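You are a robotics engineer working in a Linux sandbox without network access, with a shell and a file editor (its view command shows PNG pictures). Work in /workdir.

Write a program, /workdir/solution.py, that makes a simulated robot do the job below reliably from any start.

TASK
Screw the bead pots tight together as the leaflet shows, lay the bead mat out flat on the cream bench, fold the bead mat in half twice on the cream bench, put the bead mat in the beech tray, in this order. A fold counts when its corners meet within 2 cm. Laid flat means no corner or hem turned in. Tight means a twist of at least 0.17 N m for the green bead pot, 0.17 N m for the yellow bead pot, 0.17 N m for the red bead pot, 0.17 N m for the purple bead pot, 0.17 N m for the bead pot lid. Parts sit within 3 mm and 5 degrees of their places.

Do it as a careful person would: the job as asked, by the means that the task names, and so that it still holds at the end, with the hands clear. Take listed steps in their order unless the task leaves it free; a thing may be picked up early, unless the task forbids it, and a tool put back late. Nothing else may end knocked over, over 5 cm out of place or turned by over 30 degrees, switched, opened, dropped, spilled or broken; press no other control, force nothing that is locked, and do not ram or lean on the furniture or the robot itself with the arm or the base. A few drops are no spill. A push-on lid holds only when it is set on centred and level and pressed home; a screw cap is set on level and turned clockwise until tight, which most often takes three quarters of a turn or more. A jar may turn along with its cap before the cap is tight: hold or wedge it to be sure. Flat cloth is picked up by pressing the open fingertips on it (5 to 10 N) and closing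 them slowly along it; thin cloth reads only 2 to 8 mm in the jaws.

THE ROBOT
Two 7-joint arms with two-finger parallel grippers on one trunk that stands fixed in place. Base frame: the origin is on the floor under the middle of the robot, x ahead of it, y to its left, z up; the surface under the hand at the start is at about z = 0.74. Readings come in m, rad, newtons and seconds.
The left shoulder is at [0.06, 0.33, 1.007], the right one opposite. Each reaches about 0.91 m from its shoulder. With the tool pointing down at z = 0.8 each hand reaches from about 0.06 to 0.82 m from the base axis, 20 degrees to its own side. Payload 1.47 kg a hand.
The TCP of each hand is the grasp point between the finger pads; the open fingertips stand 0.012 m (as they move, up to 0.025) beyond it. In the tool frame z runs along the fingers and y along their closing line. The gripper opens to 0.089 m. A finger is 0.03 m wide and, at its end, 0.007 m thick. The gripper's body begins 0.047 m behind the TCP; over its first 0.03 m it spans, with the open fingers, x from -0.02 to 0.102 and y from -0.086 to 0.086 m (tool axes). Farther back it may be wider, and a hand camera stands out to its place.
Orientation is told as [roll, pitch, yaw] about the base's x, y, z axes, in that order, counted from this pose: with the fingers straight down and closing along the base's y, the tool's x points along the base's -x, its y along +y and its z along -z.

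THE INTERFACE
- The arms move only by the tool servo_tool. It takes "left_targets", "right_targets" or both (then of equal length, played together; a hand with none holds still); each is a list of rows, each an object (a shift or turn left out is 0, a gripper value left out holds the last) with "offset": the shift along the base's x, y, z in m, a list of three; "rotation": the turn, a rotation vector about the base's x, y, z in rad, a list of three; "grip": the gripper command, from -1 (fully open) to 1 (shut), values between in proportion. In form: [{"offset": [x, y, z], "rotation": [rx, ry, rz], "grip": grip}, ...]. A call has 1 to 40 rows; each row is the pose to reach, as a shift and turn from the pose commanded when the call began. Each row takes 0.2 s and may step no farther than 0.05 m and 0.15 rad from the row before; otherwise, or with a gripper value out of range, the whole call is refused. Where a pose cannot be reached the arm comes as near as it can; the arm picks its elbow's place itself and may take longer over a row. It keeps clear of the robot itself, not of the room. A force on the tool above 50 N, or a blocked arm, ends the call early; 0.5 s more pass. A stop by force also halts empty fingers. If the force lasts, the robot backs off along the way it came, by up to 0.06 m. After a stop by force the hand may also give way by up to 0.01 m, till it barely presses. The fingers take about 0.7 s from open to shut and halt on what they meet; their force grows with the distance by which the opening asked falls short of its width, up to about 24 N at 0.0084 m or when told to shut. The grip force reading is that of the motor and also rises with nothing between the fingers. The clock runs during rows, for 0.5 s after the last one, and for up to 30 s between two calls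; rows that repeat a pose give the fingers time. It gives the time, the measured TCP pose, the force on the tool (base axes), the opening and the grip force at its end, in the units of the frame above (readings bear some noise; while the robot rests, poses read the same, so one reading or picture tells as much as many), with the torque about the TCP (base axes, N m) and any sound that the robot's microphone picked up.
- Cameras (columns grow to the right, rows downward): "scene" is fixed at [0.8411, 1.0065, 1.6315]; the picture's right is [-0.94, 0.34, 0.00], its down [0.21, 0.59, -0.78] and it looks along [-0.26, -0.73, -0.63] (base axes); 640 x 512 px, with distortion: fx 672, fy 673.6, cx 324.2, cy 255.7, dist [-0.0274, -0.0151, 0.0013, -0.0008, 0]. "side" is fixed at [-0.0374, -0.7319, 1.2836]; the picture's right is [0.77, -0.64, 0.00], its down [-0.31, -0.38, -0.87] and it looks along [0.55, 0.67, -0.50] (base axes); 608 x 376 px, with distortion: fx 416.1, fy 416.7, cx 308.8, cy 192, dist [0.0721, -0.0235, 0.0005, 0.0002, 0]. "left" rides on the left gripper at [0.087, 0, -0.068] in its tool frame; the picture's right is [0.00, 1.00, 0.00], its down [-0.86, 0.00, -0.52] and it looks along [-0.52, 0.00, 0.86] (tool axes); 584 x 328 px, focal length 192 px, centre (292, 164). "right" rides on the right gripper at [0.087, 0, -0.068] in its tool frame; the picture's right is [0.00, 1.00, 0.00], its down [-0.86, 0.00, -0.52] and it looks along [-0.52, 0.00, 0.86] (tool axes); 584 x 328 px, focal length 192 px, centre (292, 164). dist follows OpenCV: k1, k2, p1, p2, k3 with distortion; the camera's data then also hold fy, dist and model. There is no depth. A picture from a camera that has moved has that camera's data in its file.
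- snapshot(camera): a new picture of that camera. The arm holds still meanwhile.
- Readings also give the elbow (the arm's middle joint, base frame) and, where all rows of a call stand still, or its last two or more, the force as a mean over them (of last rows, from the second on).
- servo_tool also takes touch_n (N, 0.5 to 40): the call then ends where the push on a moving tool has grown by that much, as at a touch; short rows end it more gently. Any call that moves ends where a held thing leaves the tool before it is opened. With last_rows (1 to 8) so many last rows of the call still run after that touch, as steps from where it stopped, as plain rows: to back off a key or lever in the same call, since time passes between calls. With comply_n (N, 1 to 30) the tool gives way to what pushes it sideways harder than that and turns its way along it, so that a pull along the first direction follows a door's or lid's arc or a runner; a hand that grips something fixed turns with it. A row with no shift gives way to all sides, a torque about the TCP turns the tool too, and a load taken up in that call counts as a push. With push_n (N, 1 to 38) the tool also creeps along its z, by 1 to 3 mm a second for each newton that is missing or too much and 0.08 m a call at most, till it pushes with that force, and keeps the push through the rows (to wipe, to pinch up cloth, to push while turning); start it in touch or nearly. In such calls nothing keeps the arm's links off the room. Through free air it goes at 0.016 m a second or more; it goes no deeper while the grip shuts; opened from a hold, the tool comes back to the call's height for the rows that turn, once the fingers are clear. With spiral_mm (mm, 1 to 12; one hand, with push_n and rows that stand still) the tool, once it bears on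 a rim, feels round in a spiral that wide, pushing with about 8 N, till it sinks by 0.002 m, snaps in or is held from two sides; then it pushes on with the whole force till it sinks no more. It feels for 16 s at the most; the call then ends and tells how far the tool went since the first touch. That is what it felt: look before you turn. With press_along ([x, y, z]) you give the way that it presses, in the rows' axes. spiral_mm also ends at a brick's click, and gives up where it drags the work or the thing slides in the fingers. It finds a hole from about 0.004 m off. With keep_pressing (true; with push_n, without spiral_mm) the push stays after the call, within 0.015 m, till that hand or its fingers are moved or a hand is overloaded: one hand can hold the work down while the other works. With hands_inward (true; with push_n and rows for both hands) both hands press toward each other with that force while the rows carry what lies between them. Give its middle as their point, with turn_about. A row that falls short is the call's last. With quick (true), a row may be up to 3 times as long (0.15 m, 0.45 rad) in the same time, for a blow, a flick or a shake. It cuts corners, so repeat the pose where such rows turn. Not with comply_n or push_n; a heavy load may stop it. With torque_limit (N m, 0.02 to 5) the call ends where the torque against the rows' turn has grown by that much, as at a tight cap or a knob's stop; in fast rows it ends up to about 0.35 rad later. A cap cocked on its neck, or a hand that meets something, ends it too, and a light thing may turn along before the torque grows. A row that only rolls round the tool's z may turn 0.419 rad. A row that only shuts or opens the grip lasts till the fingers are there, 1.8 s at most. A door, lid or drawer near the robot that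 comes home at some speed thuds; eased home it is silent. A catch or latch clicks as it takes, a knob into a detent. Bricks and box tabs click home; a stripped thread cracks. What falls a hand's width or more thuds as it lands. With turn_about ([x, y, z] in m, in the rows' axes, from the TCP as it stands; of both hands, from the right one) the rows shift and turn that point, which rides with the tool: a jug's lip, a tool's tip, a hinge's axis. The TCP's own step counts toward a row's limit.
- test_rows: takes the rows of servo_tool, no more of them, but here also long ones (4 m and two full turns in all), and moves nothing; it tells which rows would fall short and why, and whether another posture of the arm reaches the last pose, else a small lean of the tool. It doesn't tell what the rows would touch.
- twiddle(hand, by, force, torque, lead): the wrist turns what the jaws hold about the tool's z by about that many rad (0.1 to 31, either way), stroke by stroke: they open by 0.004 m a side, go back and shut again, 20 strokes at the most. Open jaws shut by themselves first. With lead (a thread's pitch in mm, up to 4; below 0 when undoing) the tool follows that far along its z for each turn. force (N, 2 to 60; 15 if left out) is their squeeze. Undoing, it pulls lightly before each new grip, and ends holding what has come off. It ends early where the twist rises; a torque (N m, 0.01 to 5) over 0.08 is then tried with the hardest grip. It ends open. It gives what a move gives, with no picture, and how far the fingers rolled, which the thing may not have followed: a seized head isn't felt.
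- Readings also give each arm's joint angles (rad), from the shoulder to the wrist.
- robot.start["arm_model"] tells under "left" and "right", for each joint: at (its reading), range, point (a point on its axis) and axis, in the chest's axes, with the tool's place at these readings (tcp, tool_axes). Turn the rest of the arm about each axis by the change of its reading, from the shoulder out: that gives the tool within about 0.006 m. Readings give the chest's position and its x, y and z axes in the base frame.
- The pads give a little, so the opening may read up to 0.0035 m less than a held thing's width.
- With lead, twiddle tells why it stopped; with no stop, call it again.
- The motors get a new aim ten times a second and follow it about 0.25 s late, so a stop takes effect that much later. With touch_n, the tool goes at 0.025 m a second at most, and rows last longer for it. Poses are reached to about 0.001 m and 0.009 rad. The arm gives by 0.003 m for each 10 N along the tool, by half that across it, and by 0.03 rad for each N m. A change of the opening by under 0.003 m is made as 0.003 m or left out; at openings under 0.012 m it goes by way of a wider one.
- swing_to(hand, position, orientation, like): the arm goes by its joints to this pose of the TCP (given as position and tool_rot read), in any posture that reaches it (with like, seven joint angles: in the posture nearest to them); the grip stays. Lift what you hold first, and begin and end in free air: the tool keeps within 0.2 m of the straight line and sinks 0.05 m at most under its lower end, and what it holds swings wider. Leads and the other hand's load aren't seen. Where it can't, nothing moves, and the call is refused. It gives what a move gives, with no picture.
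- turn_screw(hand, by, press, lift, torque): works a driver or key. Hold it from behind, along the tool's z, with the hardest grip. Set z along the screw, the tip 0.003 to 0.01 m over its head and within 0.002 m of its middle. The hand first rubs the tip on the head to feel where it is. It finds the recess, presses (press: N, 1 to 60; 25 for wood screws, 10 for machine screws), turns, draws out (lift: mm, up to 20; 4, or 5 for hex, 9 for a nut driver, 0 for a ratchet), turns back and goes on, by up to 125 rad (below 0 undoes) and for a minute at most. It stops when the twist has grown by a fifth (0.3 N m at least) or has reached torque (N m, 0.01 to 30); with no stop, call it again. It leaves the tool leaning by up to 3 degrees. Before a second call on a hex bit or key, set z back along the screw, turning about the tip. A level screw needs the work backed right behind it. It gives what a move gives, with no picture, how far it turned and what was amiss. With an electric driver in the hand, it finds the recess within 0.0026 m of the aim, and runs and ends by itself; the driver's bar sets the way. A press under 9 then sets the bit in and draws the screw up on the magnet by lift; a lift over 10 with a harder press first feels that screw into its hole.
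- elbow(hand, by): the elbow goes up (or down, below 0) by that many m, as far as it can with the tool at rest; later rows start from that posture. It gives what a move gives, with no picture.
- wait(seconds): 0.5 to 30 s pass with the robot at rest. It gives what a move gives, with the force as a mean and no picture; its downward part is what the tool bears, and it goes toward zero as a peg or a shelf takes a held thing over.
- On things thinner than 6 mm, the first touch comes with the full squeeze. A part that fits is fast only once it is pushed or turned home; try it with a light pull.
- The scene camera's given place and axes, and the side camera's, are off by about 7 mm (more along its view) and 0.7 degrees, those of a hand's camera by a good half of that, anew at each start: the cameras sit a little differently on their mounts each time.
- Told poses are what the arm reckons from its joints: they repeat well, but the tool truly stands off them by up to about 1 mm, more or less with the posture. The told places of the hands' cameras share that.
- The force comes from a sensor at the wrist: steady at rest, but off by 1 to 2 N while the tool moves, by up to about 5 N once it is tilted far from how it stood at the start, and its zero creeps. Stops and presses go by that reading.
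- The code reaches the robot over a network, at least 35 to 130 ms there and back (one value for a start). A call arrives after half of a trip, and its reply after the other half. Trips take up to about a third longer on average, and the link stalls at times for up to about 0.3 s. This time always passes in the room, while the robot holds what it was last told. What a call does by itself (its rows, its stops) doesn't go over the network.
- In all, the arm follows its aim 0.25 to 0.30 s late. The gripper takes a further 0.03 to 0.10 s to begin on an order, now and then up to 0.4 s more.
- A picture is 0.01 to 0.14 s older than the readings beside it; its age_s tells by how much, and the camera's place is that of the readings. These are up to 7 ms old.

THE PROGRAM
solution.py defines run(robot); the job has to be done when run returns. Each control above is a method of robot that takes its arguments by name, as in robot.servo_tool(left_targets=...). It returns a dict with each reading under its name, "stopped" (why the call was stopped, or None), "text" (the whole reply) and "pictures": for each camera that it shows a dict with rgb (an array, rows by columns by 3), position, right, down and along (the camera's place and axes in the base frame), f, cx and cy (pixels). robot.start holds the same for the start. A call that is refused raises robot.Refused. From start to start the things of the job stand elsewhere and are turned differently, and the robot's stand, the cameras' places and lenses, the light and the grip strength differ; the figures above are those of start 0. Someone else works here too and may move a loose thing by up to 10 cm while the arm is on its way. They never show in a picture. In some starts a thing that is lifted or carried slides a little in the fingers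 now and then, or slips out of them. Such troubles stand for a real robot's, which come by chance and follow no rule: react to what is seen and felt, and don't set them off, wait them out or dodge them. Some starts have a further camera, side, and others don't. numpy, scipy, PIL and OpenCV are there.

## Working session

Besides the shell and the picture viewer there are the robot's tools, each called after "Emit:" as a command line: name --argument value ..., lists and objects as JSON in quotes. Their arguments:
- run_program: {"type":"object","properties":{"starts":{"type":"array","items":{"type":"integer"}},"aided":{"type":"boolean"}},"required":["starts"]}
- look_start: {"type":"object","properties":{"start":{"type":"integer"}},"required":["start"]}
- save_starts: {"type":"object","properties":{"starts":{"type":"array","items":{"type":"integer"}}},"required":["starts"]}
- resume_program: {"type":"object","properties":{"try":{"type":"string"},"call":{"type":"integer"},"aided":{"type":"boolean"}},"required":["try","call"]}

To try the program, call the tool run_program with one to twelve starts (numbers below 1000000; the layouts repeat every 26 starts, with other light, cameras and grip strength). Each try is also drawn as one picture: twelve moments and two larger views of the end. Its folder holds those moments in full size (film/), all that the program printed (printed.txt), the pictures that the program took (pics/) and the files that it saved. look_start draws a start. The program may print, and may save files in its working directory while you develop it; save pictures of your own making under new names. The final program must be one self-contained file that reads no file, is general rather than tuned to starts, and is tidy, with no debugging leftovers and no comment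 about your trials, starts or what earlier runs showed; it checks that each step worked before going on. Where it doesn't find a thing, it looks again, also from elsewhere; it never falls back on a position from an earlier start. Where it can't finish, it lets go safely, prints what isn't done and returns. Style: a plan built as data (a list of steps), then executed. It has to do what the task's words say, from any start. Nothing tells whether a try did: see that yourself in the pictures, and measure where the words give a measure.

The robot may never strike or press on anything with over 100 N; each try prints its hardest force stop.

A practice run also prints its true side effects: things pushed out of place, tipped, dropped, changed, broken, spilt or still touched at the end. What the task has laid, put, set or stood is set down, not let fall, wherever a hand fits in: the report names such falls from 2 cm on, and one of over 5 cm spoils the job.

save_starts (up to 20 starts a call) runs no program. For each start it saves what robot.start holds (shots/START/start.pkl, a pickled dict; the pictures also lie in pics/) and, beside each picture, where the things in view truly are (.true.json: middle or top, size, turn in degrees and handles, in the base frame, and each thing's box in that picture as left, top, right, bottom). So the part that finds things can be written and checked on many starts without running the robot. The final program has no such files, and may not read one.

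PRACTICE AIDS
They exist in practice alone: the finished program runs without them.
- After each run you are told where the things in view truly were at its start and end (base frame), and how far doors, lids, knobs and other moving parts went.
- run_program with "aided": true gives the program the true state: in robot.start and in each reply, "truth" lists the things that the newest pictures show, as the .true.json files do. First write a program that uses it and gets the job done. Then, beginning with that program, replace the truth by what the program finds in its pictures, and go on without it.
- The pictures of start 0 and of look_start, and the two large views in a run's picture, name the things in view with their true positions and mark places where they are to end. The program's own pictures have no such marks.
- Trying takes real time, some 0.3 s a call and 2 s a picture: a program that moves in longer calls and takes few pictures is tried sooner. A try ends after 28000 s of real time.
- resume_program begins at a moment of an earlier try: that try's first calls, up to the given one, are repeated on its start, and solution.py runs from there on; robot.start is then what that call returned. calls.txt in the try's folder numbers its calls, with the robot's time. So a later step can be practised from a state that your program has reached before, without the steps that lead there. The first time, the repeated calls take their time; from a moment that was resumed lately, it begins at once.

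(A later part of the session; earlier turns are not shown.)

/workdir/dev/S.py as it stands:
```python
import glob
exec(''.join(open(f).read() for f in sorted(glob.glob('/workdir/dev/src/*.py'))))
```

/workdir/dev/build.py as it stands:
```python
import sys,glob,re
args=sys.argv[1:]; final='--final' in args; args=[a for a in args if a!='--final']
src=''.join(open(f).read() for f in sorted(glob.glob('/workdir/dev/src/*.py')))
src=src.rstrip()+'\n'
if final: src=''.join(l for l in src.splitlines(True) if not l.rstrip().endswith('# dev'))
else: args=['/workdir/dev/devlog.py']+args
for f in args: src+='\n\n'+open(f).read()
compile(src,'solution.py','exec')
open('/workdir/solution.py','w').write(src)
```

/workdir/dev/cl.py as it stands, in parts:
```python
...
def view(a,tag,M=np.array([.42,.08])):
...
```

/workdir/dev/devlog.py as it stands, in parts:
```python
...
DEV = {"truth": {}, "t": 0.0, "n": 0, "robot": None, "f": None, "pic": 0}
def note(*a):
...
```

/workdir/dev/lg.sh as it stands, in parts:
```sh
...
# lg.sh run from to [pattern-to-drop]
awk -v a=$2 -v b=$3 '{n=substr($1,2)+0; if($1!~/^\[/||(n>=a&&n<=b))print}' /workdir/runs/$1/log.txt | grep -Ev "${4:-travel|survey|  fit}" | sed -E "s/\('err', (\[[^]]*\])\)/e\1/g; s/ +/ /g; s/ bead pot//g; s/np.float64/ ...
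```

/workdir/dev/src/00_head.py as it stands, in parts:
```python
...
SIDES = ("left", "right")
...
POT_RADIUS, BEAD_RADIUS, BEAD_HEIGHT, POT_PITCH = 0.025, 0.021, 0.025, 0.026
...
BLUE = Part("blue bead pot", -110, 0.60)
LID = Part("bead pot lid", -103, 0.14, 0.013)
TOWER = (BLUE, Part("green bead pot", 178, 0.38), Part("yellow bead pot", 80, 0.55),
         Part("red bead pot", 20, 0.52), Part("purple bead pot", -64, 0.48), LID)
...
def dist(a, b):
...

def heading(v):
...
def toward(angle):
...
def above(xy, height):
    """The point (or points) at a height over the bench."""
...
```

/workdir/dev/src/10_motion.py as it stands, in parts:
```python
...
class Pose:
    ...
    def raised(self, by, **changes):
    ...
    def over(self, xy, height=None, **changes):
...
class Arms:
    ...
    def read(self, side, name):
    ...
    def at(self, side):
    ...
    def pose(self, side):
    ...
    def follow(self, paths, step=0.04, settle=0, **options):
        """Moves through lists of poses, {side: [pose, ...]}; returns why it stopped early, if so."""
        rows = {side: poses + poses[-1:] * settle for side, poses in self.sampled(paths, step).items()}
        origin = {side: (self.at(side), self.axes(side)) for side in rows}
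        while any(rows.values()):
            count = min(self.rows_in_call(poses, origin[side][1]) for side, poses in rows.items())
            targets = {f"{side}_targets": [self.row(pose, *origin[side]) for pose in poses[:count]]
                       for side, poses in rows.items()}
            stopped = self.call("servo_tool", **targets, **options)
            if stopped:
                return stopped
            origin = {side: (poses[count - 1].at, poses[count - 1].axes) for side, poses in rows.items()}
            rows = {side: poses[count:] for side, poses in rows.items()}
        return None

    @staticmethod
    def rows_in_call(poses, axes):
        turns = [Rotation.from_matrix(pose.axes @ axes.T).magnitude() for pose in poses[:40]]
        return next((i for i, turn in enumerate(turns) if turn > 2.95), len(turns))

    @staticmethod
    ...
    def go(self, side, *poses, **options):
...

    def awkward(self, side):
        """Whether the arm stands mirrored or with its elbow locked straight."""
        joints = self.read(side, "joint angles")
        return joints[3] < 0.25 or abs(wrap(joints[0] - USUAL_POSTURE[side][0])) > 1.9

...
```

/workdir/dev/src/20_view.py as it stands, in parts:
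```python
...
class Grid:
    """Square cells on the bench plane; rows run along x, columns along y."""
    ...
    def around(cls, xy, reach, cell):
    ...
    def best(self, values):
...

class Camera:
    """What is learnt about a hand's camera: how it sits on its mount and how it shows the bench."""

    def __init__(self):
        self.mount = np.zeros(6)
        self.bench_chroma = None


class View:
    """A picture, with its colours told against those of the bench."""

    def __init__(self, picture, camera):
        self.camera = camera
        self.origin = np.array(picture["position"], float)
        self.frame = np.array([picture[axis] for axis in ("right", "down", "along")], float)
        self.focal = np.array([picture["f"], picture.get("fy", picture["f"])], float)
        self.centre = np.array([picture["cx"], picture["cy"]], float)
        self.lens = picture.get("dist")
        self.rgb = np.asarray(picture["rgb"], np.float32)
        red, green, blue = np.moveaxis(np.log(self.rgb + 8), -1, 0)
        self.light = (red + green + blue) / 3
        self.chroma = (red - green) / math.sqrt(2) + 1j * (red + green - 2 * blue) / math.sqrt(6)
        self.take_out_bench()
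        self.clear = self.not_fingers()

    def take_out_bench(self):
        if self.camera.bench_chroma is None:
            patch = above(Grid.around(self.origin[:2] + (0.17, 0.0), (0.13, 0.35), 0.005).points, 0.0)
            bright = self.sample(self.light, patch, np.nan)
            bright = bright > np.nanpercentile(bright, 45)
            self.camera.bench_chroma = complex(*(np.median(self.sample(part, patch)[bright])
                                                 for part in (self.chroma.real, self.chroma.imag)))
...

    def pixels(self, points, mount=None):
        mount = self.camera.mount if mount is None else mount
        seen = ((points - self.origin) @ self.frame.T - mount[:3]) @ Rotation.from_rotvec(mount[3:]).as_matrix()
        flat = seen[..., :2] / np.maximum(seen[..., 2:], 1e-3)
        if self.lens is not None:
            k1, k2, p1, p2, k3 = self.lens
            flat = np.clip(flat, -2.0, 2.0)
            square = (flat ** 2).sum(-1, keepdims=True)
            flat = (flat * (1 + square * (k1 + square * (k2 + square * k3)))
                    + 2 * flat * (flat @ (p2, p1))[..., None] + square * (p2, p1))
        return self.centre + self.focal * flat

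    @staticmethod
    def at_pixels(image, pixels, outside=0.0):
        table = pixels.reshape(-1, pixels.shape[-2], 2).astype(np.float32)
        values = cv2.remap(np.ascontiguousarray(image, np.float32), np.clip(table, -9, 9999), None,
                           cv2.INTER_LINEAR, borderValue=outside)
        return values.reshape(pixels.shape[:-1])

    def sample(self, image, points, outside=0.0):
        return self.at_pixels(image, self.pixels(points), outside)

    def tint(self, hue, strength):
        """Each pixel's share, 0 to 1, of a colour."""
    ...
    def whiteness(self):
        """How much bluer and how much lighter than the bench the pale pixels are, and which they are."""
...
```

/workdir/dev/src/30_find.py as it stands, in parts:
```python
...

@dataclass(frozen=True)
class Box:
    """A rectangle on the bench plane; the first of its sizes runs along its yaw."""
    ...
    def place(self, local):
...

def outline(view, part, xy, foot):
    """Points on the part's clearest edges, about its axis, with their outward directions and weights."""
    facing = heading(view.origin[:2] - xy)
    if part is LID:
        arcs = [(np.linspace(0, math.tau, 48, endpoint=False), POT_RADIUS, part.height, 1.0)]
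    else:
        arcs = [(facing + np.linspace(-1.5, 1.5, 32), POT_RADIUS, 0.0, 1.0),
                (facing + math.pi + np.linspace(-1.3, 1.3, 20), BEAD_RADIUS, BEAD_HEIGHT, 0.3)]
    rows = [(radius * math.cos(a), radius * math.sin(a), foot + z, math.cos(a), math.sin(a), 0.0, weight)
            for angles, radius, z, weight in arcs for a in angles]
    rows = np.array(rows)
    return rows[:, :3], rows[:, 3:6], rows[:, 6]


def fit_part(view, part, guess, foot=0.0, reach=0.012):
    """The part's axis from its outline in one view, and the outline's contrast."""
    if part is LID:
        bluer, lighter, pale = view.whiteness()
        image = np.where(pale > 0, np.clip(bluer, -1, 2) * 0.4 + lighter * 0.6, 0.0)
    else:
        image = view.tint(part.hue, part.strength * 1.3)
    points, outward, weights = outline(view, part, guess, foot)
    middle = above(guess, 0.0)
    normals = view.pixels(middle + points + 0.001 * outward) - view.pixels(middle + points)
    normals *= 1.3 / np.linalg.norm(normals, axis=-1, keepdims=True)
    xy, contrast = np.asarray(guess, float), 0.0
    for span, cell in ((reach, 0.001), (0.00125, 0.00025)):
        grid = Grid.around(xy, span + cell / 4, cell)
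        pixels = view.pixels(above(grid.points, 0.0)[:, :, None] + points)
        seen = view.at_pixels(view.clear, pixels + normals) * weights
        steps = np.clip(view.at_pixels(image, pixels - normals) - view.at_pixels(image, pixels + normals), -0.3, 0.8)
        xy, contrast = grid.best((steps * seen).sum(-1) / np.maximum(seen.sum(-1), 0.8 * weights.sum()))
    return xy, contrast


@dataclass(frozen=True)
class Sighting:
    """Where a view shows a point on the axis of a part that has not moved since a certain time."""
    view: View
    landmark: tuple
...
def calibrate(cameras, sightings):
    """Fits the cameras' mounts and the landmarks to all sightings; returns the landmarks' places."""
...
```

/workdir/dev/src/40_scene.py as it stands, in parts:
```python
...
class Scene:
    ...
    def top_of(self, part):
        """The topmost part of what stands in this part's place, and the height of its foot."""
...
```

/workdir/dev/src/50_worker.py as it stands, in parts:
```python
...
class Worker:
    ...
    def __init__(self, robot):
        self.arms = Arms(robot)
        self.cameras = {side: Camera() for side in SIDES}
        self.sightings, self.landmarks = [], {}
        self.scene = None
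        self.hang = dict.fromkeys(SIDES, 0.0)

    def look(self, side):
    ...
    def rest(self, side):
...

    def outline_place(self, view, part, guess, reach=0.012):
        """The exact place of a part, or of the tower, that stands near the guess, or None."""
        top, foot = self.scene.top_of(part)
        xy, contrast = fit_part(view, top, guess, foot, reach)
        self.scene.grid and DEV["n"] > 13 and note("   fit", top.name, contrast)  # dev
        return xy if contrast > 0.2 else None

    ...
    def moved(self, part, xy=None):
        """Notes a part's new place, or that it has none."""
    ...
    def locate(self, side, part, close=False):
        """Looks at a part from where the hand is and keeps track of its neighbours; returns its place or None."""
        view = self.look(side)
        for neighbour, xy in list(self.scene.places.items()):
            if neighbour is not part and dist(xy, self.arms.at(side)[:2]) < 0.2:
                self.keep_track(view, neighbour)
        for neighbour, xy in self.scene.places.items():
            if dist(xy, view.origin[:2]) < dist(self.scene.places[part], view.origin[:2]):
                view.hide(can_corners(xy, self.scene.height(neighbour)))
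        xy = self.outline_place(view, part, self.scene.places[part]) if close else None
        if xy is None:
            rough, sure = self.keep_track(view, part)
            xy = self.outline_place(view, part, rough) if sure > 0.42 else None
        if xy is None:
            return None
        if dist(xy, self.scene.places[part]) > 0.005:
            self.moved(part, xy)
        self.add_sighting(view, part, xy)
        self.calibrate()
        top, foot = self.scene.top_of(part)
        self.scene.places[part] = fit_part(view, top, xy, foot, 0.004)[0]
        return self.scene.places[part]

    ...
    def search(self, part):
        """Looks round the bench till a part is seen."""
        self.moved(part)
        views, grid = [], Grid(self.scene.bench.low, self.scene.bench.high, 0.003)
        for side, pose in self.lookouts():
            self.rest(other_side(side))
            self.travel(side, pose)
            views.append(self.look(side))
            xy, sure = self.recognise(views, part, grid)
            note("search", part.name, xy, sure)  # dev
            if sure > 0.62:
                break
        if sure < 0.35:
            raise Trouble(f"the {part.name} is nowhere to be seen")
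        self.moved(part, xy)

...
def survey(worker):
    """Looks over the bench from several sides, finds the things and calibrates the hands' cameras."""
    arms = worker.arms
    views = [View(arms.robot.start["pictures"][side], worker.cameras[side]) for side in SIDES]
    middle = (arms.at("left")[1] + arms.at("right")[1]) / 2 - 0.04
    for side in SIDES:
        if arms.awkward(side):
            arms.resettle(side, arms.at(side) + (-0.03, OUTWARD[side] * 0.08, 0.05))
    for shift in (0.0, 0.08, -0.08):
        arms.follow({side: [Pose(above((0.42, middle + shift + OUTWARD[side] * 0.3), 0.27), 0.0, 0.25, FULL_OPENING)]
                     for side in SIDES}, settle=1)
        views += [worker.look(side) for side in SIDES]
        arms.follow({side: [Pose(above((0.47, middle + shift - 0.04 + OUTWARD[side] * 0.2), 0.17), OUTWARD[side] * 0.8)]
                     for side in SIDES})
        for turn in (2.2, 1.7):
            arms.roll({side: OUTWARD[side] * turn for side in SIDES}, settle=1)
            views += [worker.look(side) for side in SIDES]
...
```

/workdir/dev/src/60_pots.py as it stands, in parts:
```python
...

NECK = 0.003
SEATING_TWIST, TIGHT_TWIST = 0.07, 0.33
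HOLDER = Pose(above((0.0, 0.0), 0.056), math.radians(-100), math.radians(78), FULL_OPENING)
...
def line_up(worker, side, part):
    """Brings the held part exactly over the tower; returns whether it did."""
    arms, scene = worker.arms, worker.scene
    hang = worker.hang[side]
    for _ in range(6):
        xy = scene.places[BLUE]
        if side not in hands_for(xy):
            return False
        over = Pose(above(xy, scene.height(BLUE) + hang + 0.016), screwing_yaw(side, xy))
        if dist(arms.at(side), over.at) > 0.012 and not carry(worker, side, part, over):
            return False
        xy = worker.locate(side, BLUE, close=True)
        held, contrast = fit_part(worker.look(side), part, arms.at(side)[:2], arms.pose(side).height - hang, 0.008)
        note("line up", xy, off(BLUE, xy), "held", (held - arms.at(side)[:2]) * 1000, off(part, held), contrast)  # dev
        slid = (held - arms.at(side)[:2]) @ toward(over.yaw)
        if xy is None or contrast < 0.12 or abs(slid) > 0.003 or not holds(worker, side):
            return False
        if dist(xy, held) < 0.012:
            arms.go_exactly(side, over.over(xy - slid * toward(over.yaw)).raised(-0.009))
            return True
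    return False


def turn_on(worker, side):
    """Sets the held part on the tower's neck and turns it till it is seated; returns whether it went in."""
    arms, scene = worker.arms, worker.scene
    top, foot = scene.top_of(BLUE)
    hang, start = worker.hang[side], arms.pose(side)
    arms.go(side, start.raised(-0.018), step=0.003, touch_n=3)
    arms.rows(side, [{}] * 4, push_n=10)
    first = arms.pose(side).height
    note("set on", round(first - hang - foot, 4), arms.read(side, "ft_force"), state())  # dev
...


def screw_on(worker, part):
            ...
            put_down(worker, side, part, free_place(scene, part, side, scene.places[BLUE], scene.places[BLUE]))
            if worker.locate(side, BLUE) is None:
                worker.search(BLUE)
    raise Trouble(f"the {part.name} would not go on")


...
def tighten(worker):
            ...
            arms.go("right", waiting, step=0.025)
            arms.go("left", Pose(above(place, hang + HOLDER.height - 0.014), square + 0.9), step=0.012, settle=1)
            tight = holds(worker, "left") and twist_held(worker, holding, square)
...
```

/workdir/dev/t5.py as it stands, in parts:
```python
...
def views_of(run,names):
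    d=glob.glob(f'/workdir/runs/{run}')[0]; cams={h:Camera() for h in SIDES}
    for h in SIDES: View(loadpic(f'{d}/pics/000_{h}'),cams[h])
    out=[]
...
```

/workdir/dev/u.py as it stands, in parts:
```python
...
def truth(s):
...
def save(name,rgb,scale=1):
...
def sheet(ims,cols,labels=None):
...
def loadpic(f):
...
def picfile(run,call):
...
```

View /workdir/view/s.png

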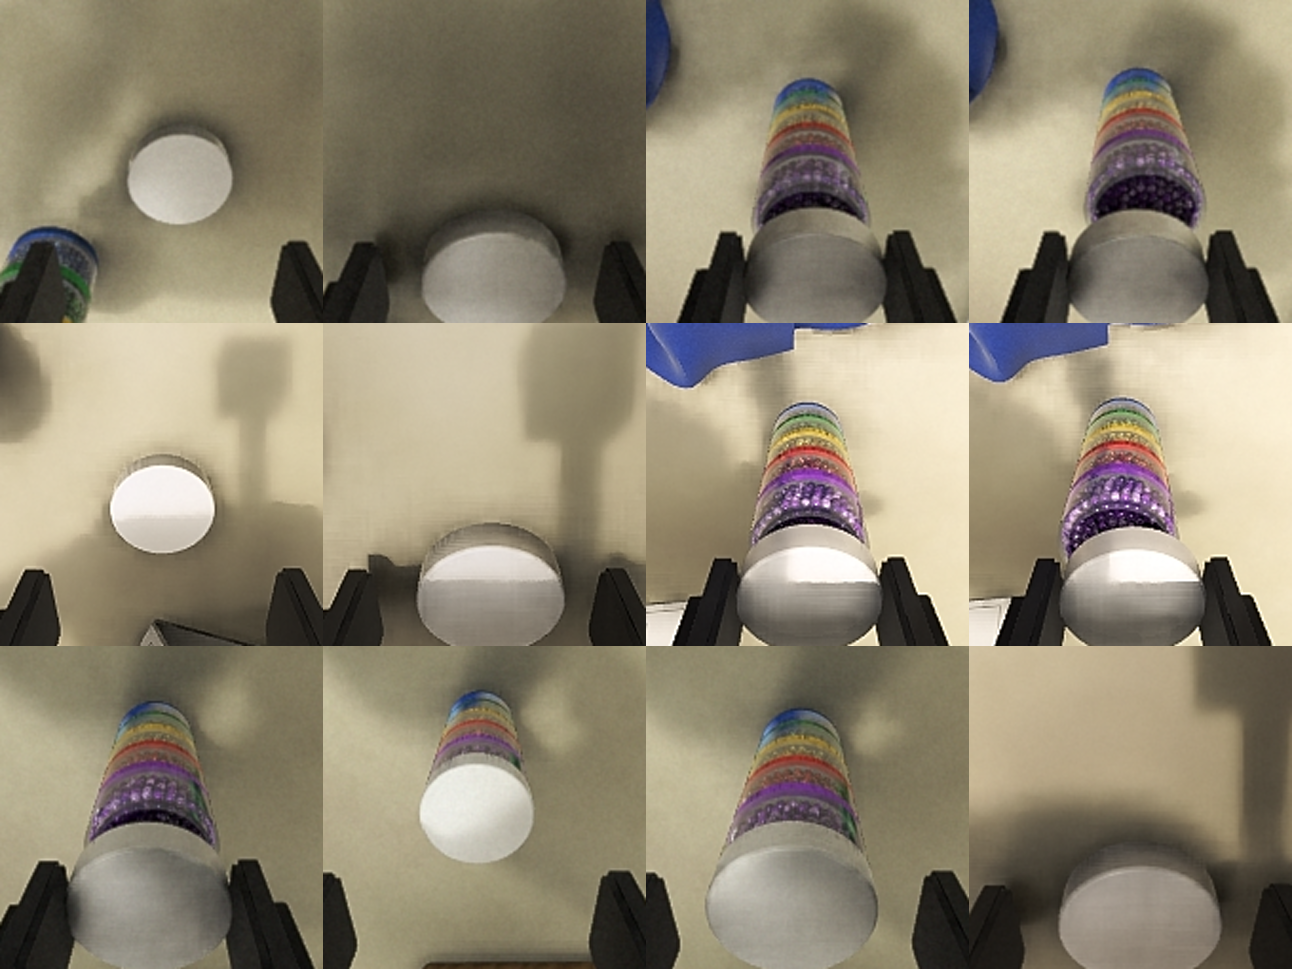

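```bash
cd /workdir/dev && python - <<'E'
p='src/30_find.py'; s=open(p).read()
a=s.index('def outline('); b=s.index('@dataclass(frozen=True)\nclass Sighting')
s=s[:a]+'''def outline(view, part, xy, foot):
    """Points on the part's clearest edges, about its axis, with their outward directions and weights."""
    facing = heading(view.origin[:2] - xy)
    if part is LID:
        arcs = [(np.linspace(0, math.tau, 56, endpoint=False), POT_RADIUS - 0.0003, part.height, 1.0),
                (facing + np.linspace(-1.1, 1.1, 20), POT_RADIUS, 0.0, 0.8)]
    else:
        arcs = [(facing + np.linspace(-1.5, 1.5, 32), POT_RADIUS, 0.0, 1.0),
                (facing + math.pi + np.linspace(-1.3, 1.3, 20), BEAD_RADIUS, BEAD_HEIGHT, 0.3)]
    rows = np.array([(*(radius * toward(a)), foot + z, *toward(a), 0.0, weight)
                     for angles, radius, z, weight in arcs for a in angles])
    return rows[:, :3], rows[:, 3:6], rows[:, 6]


def fit_part(view, part, guess, foot=0.0, reach=0.012):
    """The part's axis from its outline in one view, and the outline's contrast."""
    if part is LID:
        images = [cv2.GaussianBlur(image, (0, 0), 0.7) for image in (view.light, view.whiteness()[0])]
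    else:
        images = [view.tint(part.hue, part.strength * 1.3)]
    points, outward, weights = outline(view, part, guess, foot)
    middle = above(guess, 0.0)
    normals = view.pixels(middle + points + 0.001 * outward) - view.pixels(middle + points)
    normals *= 1.3 / np.linalg.norm(normals, axis=-1, keepdims=True)
    xy, contrast = np.asarray(guess, float), 0.0
    for span, cell in ((reach, 0.001), (0.00125, 0.00025)):
        grid = Grid.around(xy, span + cell / 4, cell)
        pixels = view.pixels(above(grid.points, 0.0)[:, :, None] + points)
        seen = view.at_pixels(view.clear, pixels + normals) * weights
        steps = [view.at_pixels(image, pixels - normals) - view.at_pixels(image, pixels + normals) for image in images]
        if part is LID:
            steps = 0.6 * np.tanh(np.abs(steps[0]) / 0.12) + 0.2 * np.tanh(steps[1] / 0.5) - 0.1
        else:
            steps = np.clip(steps[0], -0.3, 0.8)
        xy, contrast = grid.best((steps * seen).sum(-1) / np.maximum(seen.sum(-1), 0.7 * weights.sum()))
    return xy, contrast


'''+s[b:]
open(p,'w').write(s)
E
cat > t7.py <<'E'
from t5 import *
def cams_of(run):
    d=f'/workdir/runs/{run}'; s=int(run.split('start')[1]); t=truth(s)
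    fs=[f for f in sorted(glob.glob(d+'/pics/*.png')) if 'left' in f or 'right' in f][:8]
    cams={h:Camera() for h in SIDES}; V=[View(loadpic(f),cams['left' if 'left' in f else 'right']) for f in fs]; sg=[]
    for p in TOWER[:-1]:
        for v in V:
            f,c=fit_part(v,p,np.array(t[p.name]['centre'][:2]))
            if c>.2: sg.append(Sighting(v,p,f,0,v.pixels(above(f,0))))
    L=calibrate(list(cams.values()),sg); print(run,[sum(x.view.camera is c for x in sg) for c in cams.values()],[(c.mount*1000).round(1).tolist() for c in cams.values()])
    return cams
ims=[]
for run,cases in {'025_start15':[(183,(.634,.022),0),(186,(.634,.022),0),(191,None,1),(212,None,1)],'025_start18':[(154,(.609,.702),0),(157,(.609,.702),0),(163,None,1),(183,None,1)],'025_start9':[(182,None,1),(204,(.434,-.178),.13),(207,(.434,-.178),.13)],'024_start2':[(176,(.726,.219),0)]}.items():
    cams=cams_of(run)
    for n,T,foot in cases:
        f=picfile(run,n); p=loadpic(f); v=View(p,cams['left' if 'left' in f else 'right'])
        if T is None:
            x=np.cross(p['right'],[0,0,1]); x=x*np.sign(-(x@p['along'])); tcp=p['position']-.087*x-[0,0,.068]; T=tcp[:2]; foot=tcp[2]-.74-.0256
        xy,c=fit_part(v,LID,np.array(T)+.003,foot); print('  ',n,((xy-T)*1000).round(1),round(c,2))
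        im=cv2.resize(p['rgb'][70:240,207:377],None,fx=1.9,fy=1.9,interpolation=cv2.INTER_CUBIC)
        for q in v.pixels(above(xy,0)+outline(v,LID,xy,foot)[0])[::2]: cv2.circle(im,tuple(((q-[207,70]+.5)*1.9).astype(int).tolist()),1,(255,0,0),-1)
        ims.append(im)
save('s',sheet(ims,4),.7)
E
python t7.py
```

```text
025_start15 [14, 14] [[-1.7, -2.9, -7.2, 2.1, 0.9, 1.1], [4.8, 1.7, 11.2, 2.1, 1.2, -5.5]]
   183 [-0.6  1.9] 0.59
   186 [-0.3  4.4] 0.48
   191 [ 1.7 -0.8] 0.38
   212 [ 1.9 -0.1] 0.33
025_start18 [16, 8] [[-1.1, -4.2, -5.2, 1.2, 7.5, 1.0], [-0.2, 1.1, 1.0, 2.5, 0.4, -4.5]]
   154 [-1.6  0.9] 0.6
   157 [-3.8  2.4] 0.43
   163 [-4.8  0.4] 0.47
   183 [-3.3 -0.1] 0.43
025_start9 [18, 17] [[4.8, 8.2, 6.7, 1.6, -3.3, 10.3], [-2.6, 1.8, 5.4, -0.7, -1.2, -3.4]]
   182 [-0.6 -3.1] 0.39
   204 [ 0.9 -1.8] 0.6
   207 [ 0.7 -1.6] 0.44
024_start2 [14, 11] [[-1.2, 0.5, 4.0, -9.1, -5.2, 5.9], [-1.5, -2.1, -10.2, -3.2, -2.0, -1.3]]
   176 [-0.1  0.2] 0.56
```

View /workdir/view/s.png

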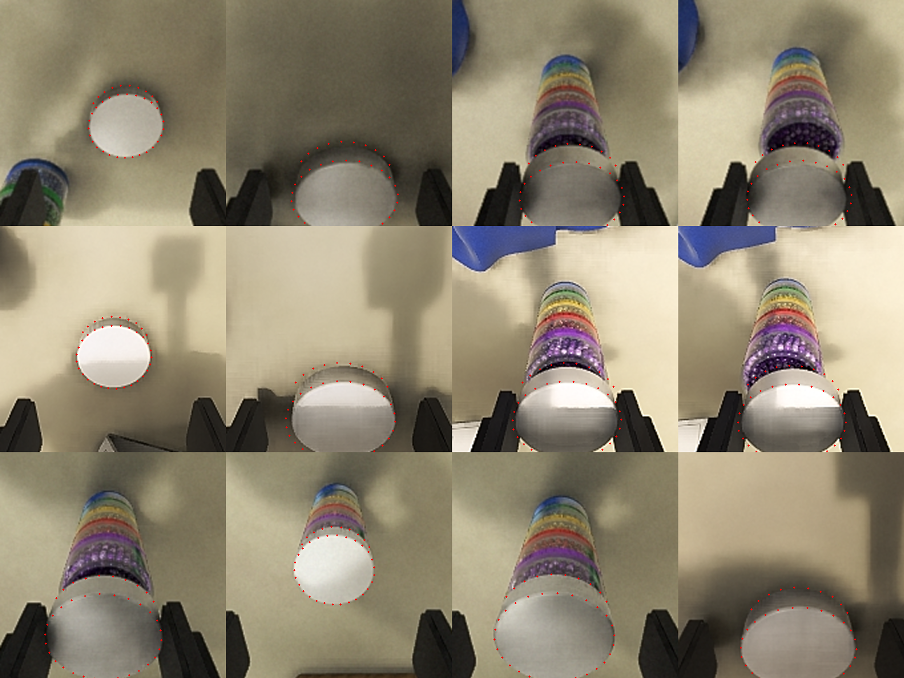

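```bash
cd /workdir/dev && python - <<'E'
p='src/20_view.py'; s=open(p).read()
a=s.index('class Camera:'); b=s.index('        self.rgb = np.asarray')
s=s[:a]+'''class Camera:
    """A hand's camera: its lens, and what is learnt of how it sits on its mount and shows the bench."""

    def __init__(self, picture):
        self.focal = np.array([picture["f"], picture.get("fy", picture["f"])], float)
        self.centre = np.array([picture["cx"], picture["cy"]], float)
        self.lens = picture.get("dist")
        self.mount = np.zeros(6)
        self.bench_chroma = None

    def pixels(self, local, mount):
        """Where points, given in the camera's told axes, show in its picture."""
        seen = (local - mount[:3]) @ Rotation.from_rotvec(mount[3:]).as_matrix()
        flat = seen[..., :2] / np.maximum(seen[..., 2:], 1e-3)
        if self.lens is not None:
            k1, k2, p1, p2, k3 = self.lens
            flat = np.clip(flat, -2.0, 2.0)
            square = (flat ** 2).sum(-1, keepdims=True)
            flat = (flat * (1 + square * (k1 + square * (k2 + square * k3)))
                    + 2 * flat * (flat @ (p2, p1))[..., None] + square * (p2, p1))
        return self.centre + self.focal * flat


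class View:
    """A picture, with its colours told against those of the bench."""

    def __init__(self, picture, camera):
        self.camera = camera
        self.origin = np.array(picture["position"], float)
        self.frame = np.array([picture[axis] for axis in ("right", "down", "along")], float)
'''+s[b:]
a=s.index('    def pixels(self, points, mount=None):'); b=s.index('    @staticmethod\n    def at_pixels')
s=s[:a]+'''    def pixels(self, points):
        return self.camera.pixels((points - self.origin) @ self.frame.T, self.camera.mount)

'''+s[b:]
open(p,'w').write(s)

p='src/30_find.py'; s=open(p).read()
a=s.index('def outline(')
s=s[:a]+'''class Outline:
    """The clearest edges of a part in a view, as points about the part's axis."""

    def __init__(self, view, part, guess, foot):
        self.view, self.part, self.guess = view, part, np.asarray(guess, float)
        facing = heading(view.origin[:2] - guess)
        if part is LID:
            arcs = [(np.linspace(0, math.tau, 56, endpoint=False), POT_RADIUS - 0.0003, part.height, 1.0),
                    (facing + np.linspace(-1.1, 1.1, 20), POT_RADIUS, 0.0, 0.8)]
            self.images = [cv2.GaussianBlur(image, (0, 0), 0.7) for image in (view.light, view.whiteness()[0])]
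        else:
            arcs = [(facing + np.linspace(-1.5, 1.5, 32), POT_RADIUS, 0.0, 1.0),
                    (facing + math.pi + np.linspace(-1.3, 1.3, 20), BEAD_RADIUS, BEAD_HEIGHT, 0.3)]
            self.images = [view.tint(part.hue, part.strength * 1.3)]
        rows = np.array([(*(radius * toward(a)), foot + z, *toward(a), 0.0, weight)
                         for angles, radius, z, weight in arcs for a in angles])
        self.points, self.weights = rows[:, :3], rows[:, 6]
        rim = above(guess, 0.0) + self.points
        normals = view.pixels(rim + 0.001 * rows[:, 3:6]) - view.pixels(rim)
        self.normals = normals / np.linalg.norm(normals, axis=-1, keepdims=True)

    def steps(self, pixels):
        """How much like the part's edge each pixel looks, and whether it is in sight."""
        inner, outer = pixels - 1.3 * self.normals, pixels + 1.3 * self.normals
        steps = [View.at_pixels(image, inner) - View.at_pixels(image, outer) for image in self.images]
        seen = View.at_pixels(self.view.clear, outer)
        if self.part is LID:
            return 0.6 * np.tanh(np.abs(steps[0]) / 0.12) + 0.2 * np.tanh(steps[1] / 0.5) - 0.1, seen
        return np.clip(steps[0], -0.3, 0.8), seen

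    def fit(self, reach=0.012):
        """The place of the axis, and the outline's contrast there."""
        xy, contrast = self.guess, 0.0
        for span, cell in ((reach, 0.001), (0.00125, 0.00025)):
            grid = Grid.around(xy, span + cell / 4, cell)
            steps, seen = self.steps(self.view.pixels(above(grid.points, 0.0)[:, :, None] + self.points))
            seen = seen * self.weights
            xy, contrast = grid.best((steps * seen).sum(-1) / np.maximum(seen.sum(-1), 0.7 * self.weights.sum()))
        return xy, contrast

    def stretches(self, xy):
        """Where the edge runs, stretch by stretch: points about the axis, their pixels and the edge's normals."""
        pixels = self.view.pixels(above(xy, 0.0) + self.points)
        shifts = np.linspace(-1, 1, 41) * (1.0 + 0.05 * np.ptp(pixels[:, 0]))
        steps, seen = self.steps(pixels + shifts[:, None, None] * self.normals)
        steps = ndimage.gaussian_filter(steps * (seen > 0.99).all(0), (1.5, 1.5), mode="nearest")
        best = steps.argmax(0)
        good = (self.weights == 1) & (steps.max(0) > 0.17) & (best > 0) & (best < len(shifts) - 1)
        good &= np.arange(len(good)) % 4 == 1
        return self.points[good], (pixels + shifts[best, None] * self.normals)[good], self.normals[good]


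@dataclass(frozen=True)
class Sighting:
    """The outline, in one view, of a landmark: a part for as long as it stays in one place."""
    view: View
    landmark: int
    xy: np.ndarray
    points: np.ndarray
    pixels: np.ndarray
    normals: np.ndarray


def calibrate(cameras, sightings):
    """Fits the cameras' mounts and the landmarks to all sightings; returns the landmarks' places."""
    landmarks = {sighting.landmark: sighting.xy for sighting in sightings}
    spread = np.tile([0.004, 0.004, 0.008, 0.007, 0.007, 0.007], len(cameras))
    tables = {}
    for s in sightings:
        tables.setdefault(s.view.camera, []).extend(
            (list(landmarks).index(s.landmark), point - s.view.origin, s.view.frame, pixel, normal)
            for point, pixel, normal in zip(s.points, s.pixels, s.normals))
    tables = {camera: [np.array(column) for column in zip(*rows)] for camera, rows in tables.items() if rows}

    def errors(values):
        mounts = dict(zip(cameras, (values[:spread.size] * spread).reshape(-1, 6)))
        places = above(values[spread.size:].reshape(-1, 2), 0.0)
        misses = [((camera.pixels(np.einsum("nij,nj->ni", frames, places[index] + points), mounts[camera]) - pixels)
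                   * normals).sum(-1) / 0.6 for camera, (index, points, frames, pixels, normals) in tables.items()]
        return np.concatenate([*misses, values[:spread.size], (values - first)[spread.size:] / 0.01])

    first = np.concatenate([np.concatenate([camera.mount for camera in cameras]) / spread, *landmarks.values()])
    scale = np.concatenate([np.ones(spread.size), np.full(2 * len(landmarks), 0.002)])
    values = optimize.least_squares(errors, first, x_scale=scale, loss="soft_l1", max_nfev=25).x
    for camera, mount in zip(cameras, (values[:spread.size] * spread).reshape(-1, 6)):
        camera.mount = mount
    return dict(zip(landmarks, values[spread.size:].reshape(-1, 2)))


'''
open(p,'w').write(s)
p='t5.py'; s=open(p).read()
s=s.replace("cams={h:Camera() for h in SIDES}","cams={h:Camera(loadpic(f'{d}/pics/000_{h}')) for h in SIDES}")
open(p,'w').write(s)
E
cat > t7.py <<'E'
from t5 import *
import re,time
def test(run):
    d=f'/workdir/runs/{run}'; s=int(run.split('start')[1]); t=truth(s)
    fs=[f for f in sorted(glob.glob(d+'/pics/*.png')) if 'left' in f or 'right' in f][:8]
    cams={h:Camera(loadpic(f'{d}/pics/000_{h}')) for h in SIDES}; V=[View(loadpic(f),cams['left' if 'left' in f else 'right']) for f in fs]; sg=[]
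    for k,p in enumerate(TOWER):
        for v in V:
            o=Outline(v,p,np.array(t[p.name]['centre'][:2]),0); f,c=o.fit()
            if c>.2: sg.append(Sighting(v,k,f,*o.stretches(f)))
    t0=time.time(); L=calibrate(list(cams.values()),sg); print(run,round(time.time()-t0,2),[(c.mount*1000).round(1).tolist() for c in cams.values()],[round(dist(L[k],t[TOWER[k].name]['centre'][:2])*1000,1) for k in L])
    part=None; out=[]
    for l in open(d+'/log.txt'):
        m=re.match(r"\[(\d+) \d+s\] (hover|down) (.*?)\[ *(\S+) +(\S+) *\] \('err', \[(\S+), (\S+)\]",l)
        if not m: continue
        if m[2]=='hover': part=[p for p in TOWER if p.name in m[3]][0]
        if part is BLUE and int(m[1])>100: break
        T=np.array([float(m[4])-float(m[6])/1000,float(m[5])-float(m[7])/1000]); k=TOWER.index(part)
        if dist(T,t[part.name]['centre'][:2])>.002: k=100+int(T[0]*100)
        f=picfile(run,int(m[1])); v=View(loadpic(f),cams['left' if 'left' in f else 'right'])
        o=Outline(v,part,T,0); f,c=o.fit(); sg.append(Sighting(v,k,f,*o.stretches(f))); L=calibrate(list(cams.values()),sg)
        f=Outline(v,part,T,0).fit()[0]
        out.append(f"{part.name[:3]} {math.hypot(float(m[6]),float(m[7])):.1f}>{dist(f,T)*1000:.1f}/{dist(L[k],T)*1000:.1f}")
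    print('   ',' | '.join(out)); print('   ',[(c.mount*1000).round(1).tolist() for c in cams.values()])
for r in('025_start15','025_start18','025_start9','024_start2'): test(r)
E
python t7.py
```

```text
025_start15 0.04 [[-2.4, -2.0, -7.9, 3.0, 2.9, 2.5], [5.6, 0.3, 12.5, -1.2, 1.3, -6.3]] [2.4, 2.8, 3.2, 2.6, 2.0, 2.7]
    gre 2.2>1.6/2.0 | gre 2.4>2.1/2.0 | yel 5.7>6.4/5.5 | yel 5.8>6.1/5.8 | yel 2.7>2.4/2.4 | yel 3.0>2.9/2.6 | red 2.9>2.5/2.8 | red 2.9>2.5/2.7 | red 2.9>2.5/2.5 | pur 2.2>2.0/2.2 | pur 2.1>1.8/2.1 | bea 2.9>2.5/2.5 | bea 3.6>2.7/2.4 | bea 3.2>2.2/2.3 | bea 4.3>2.6/2.3
    [[-3.5, -1.6, -9.0, 4.3, 5.1, 0.1], [5.5, -1.8, 13.0, -6.5, 1.3, -6.0]]
025_start18 0.03 [[-1.1, -3.7, -6.6, 1.6, 8.1, 2.7], [-2.2, 1.6, 2.0, 4.0, 3.8, -3.8]] [3.8, 1.0, 3.8, 1.5, 0.9, 6.2]
    blu 2.3>1.8/1.9 | blu 2.8>2.0/2.0 | gre 0.3>0.2/0.3 | gre 1.1>0.7/0.2 | yel 1.0>0.8/1.5 | yel 0.1>0.4/0.7 | red 1.3>1.1/0.9 | red 0.5>0.6/0.6 | pur 0.6>0.6/0.2 | pur 0.8>0.6/0.3 | bea 1.6>1.8/2.0 | bea 2.1>1.3/1.7 | bea 2.4>1.6/1.7 | bea 2.7>1.3/1.8 | bea 1.7>1.3/1.8
    [[-2.1, -2.8, -10.5, 2.8, 11.9, 3.9], [-3.0, 1.4, 2.1, 3.1, 5.1, -1.9]]
025_start9 0.03 [[4.6, 8.4, 7.1, 2.6, -3.0, 10.9], [-2.6, 1.1, 5.6, -2.0, -0.8, -4.4]] [0.6, 0.3, 0.5, 0.6, 0.6, 1.9]
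    gre 20.2>0.6/0.3 | gre 15.7>0.5/0.4 | gre 26.8>0.3/0.4 | gre 13.3>12.7/0.7 | gre 1.2>0.3/0.7 | gre 1.2>0.6/0.7 | gre 0.8>0.2/0.7 | yel 0.2>0.3/0.4 | yel 0.1>0.1/0.2 | red 0.2>0.6/0.7 | red 0.0>0.6/0.6 | pur 1.0>1.2/0.9 | pur 1.0>1.3/1.0 | pur 0.4>0.7/1.0 | pur 0.9>1.1/1.0 | pur 0.4>0.6/0.9 | pur 0.5>0.5/0.8 | pur 0.8>1.1/0.8 | bea 1.4>1.3/1.6 | bea 1.3>1.6/1.5
    [[4.8, 8.4, 7.0, 2.6, -3.2, 9.8], [-3.4, 1.1, 5.6, -1.7, 0.1, -4.4]]
024_start2 0.03 [[-1.8, 0.5, 3.4, -9.9, -3.9, 6.4], [-1.8, -2.4, -10.6, -5.9, -3.1, -2.3]] [1.1, 2.8, 1.3, 0.8, 1.6, 3.9]
    blu 1.9>1.0/0.8 | blu 1.5>0.7/0.7 | gre 2.8>1.7/1.9 | gre 2.9>1.7/1.9 | yel 0.9>1.5/1.5 | yel 1.0>1.8/1.7 | red 0.2>1.0/0.7 | red 0.6>1.1/0.8 | red 0.7>1.2/0.9 | pur 2.2>1.2/1.3 | pur 1.5>1.0/1.2 | pur 1.5>1.2/1.2 | bea 1.2>0.7/0.8 | bea 1.3>1.5/1.0 | bea 1.1>0.9/1.0 | bea 0.9>1.9/1.6 | bea 1.2>1.5/1.6
    [[-1.6, -0.7, 3.4, -12.1, -2.4, 4.1], [-2.5, 0.6, -11.1, -0.8, -0.4, -4.2]]
```

```bash
cd /workdir/dev && python - <<'E'
p='src/50_worker.py'; s=open(p).read()
s=s.replace("self.cameras = {side: Camera() for side in SIDES}",'self.cameras = {side: Camera(robot.start["pictures"][side]) for side in SIDES}')
a=s.index('    def outline_place'); b=s.index('    def calibrate')
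s=s[:a]+'''    def outline(self, view, part, guess):
        top, foot = self.scene.top_of(part)
        return Outline(view, top, guess, foot)

    def outline_place(self, view, part, *guesses):
        """The exact place of a part, or of the tower, that stands near one of the guesses, or None."""
        xy, contrast = max((self.outline(view, part, guess).fit() for guess in guesses), key=lambda fit: fit[1])
        DEV["n"] > 13 and note("   fit", part.name, contrast)  # dev
        return xy if contrast > 0.19 else None

    def add_sighting(self, view, part, xy):
        landmark = self.landmarks.setdefault(part, len(self.sightings))
        self.sightings.append(Sighting(view, landmark, xy, *self.outline(view, part, xy).stretches(xy)))

'''+s[b:]
s=s.replace("xy = self.outline_place(view, part, rough) if sure > 0.42 else None","xy = self.outline_place(view, part, rough, self.scene.places[part]) if sure > 0.42 else None")
s=s.replace('''        top, foot = self.scene.top_of(part)
        self.scene.places[part] = fit_part(view, top, xy, foot, 0.004)[0]
''','''        self.scene.places[part] = self.outline(view, part, xy).fit(0.004)[0]
''')
s=s.replace('''        self.moved(part)
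        views, grid = [],''','''        for side in SIDES:
            if self.arms.pose(side).height < 0.2:
                self.arms.go(side, self.arms.pose(side).over(self.arms.at(side), 0.21))
        views, grid = [],''')
open(p,'w').write(s)

p='src/60_pots.py'; s=open(p).read()
s=s.replace('''        held, contrast = fit_part(worker.look(side), part, arms.at(side)[:2], arms.pose(side).height - hang, 0.008)
''','''        held, contrast = Outline(worker.look(side), part, arms.at(side)[:2], arms.pose(side).height - hang).fit(0.006)
''')
s=s.replace('''    hang, start = worker.hang[side], arms.pose(side)
    arms.go(side, start.raised(-0.018), step=0.003, touch_n=3)
''','''    hang, start, alone = worker.hang[side], arms.pose(side), arms.weigh(side)
    arms.go(side, start.raised(-0.018), step=0.003, touch_n=3)
''')
s=s.replace('''        if stopped:
            break
    return True
''','''        if stopped:
            break
    seated = arms.pose(side).over(arms.at(side), first - NECK)
    arms.go(side, seated.raised(0.007), step=0.004)
    gain = arms.weigh(side) - alone
    note("weigh", gain, gain / len(scene.stack))  # dev
    if gain < 0.5 * POT_WEIGHT * len(scene.stack):
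        return False
    arms.go(side, seated.raised(-0.004), step=0.003, touch_n=2)
    return True
''')
s=s.replace("NECK = 0.003\n","NECK, POT_WEIGHT = 0.003, 0.7\n")
s=s.replace('''            if worker.locate(side, BLUE) is None:
                worker.search(BLUE)
''','''            worker.search(BLUE)
''')
s=s.replace("hang + HOLDER.height - 0.014","hang + HOLDER.height - 0.006")
open(p,'w').write(s)
p='src/10_motion.py'; s=open(p).read()
s=s.replace('''    def awkward(''','''    def weigh(self, side):
        """The downward pull on a hand at rest."""
        self.rows(side, [{}] * 4)
        return -float(self.read(side, "ft_force")[2])

    def awkward(''')
open(p,'w').write(s)
E
python build.py
```

```text
(no output)
```

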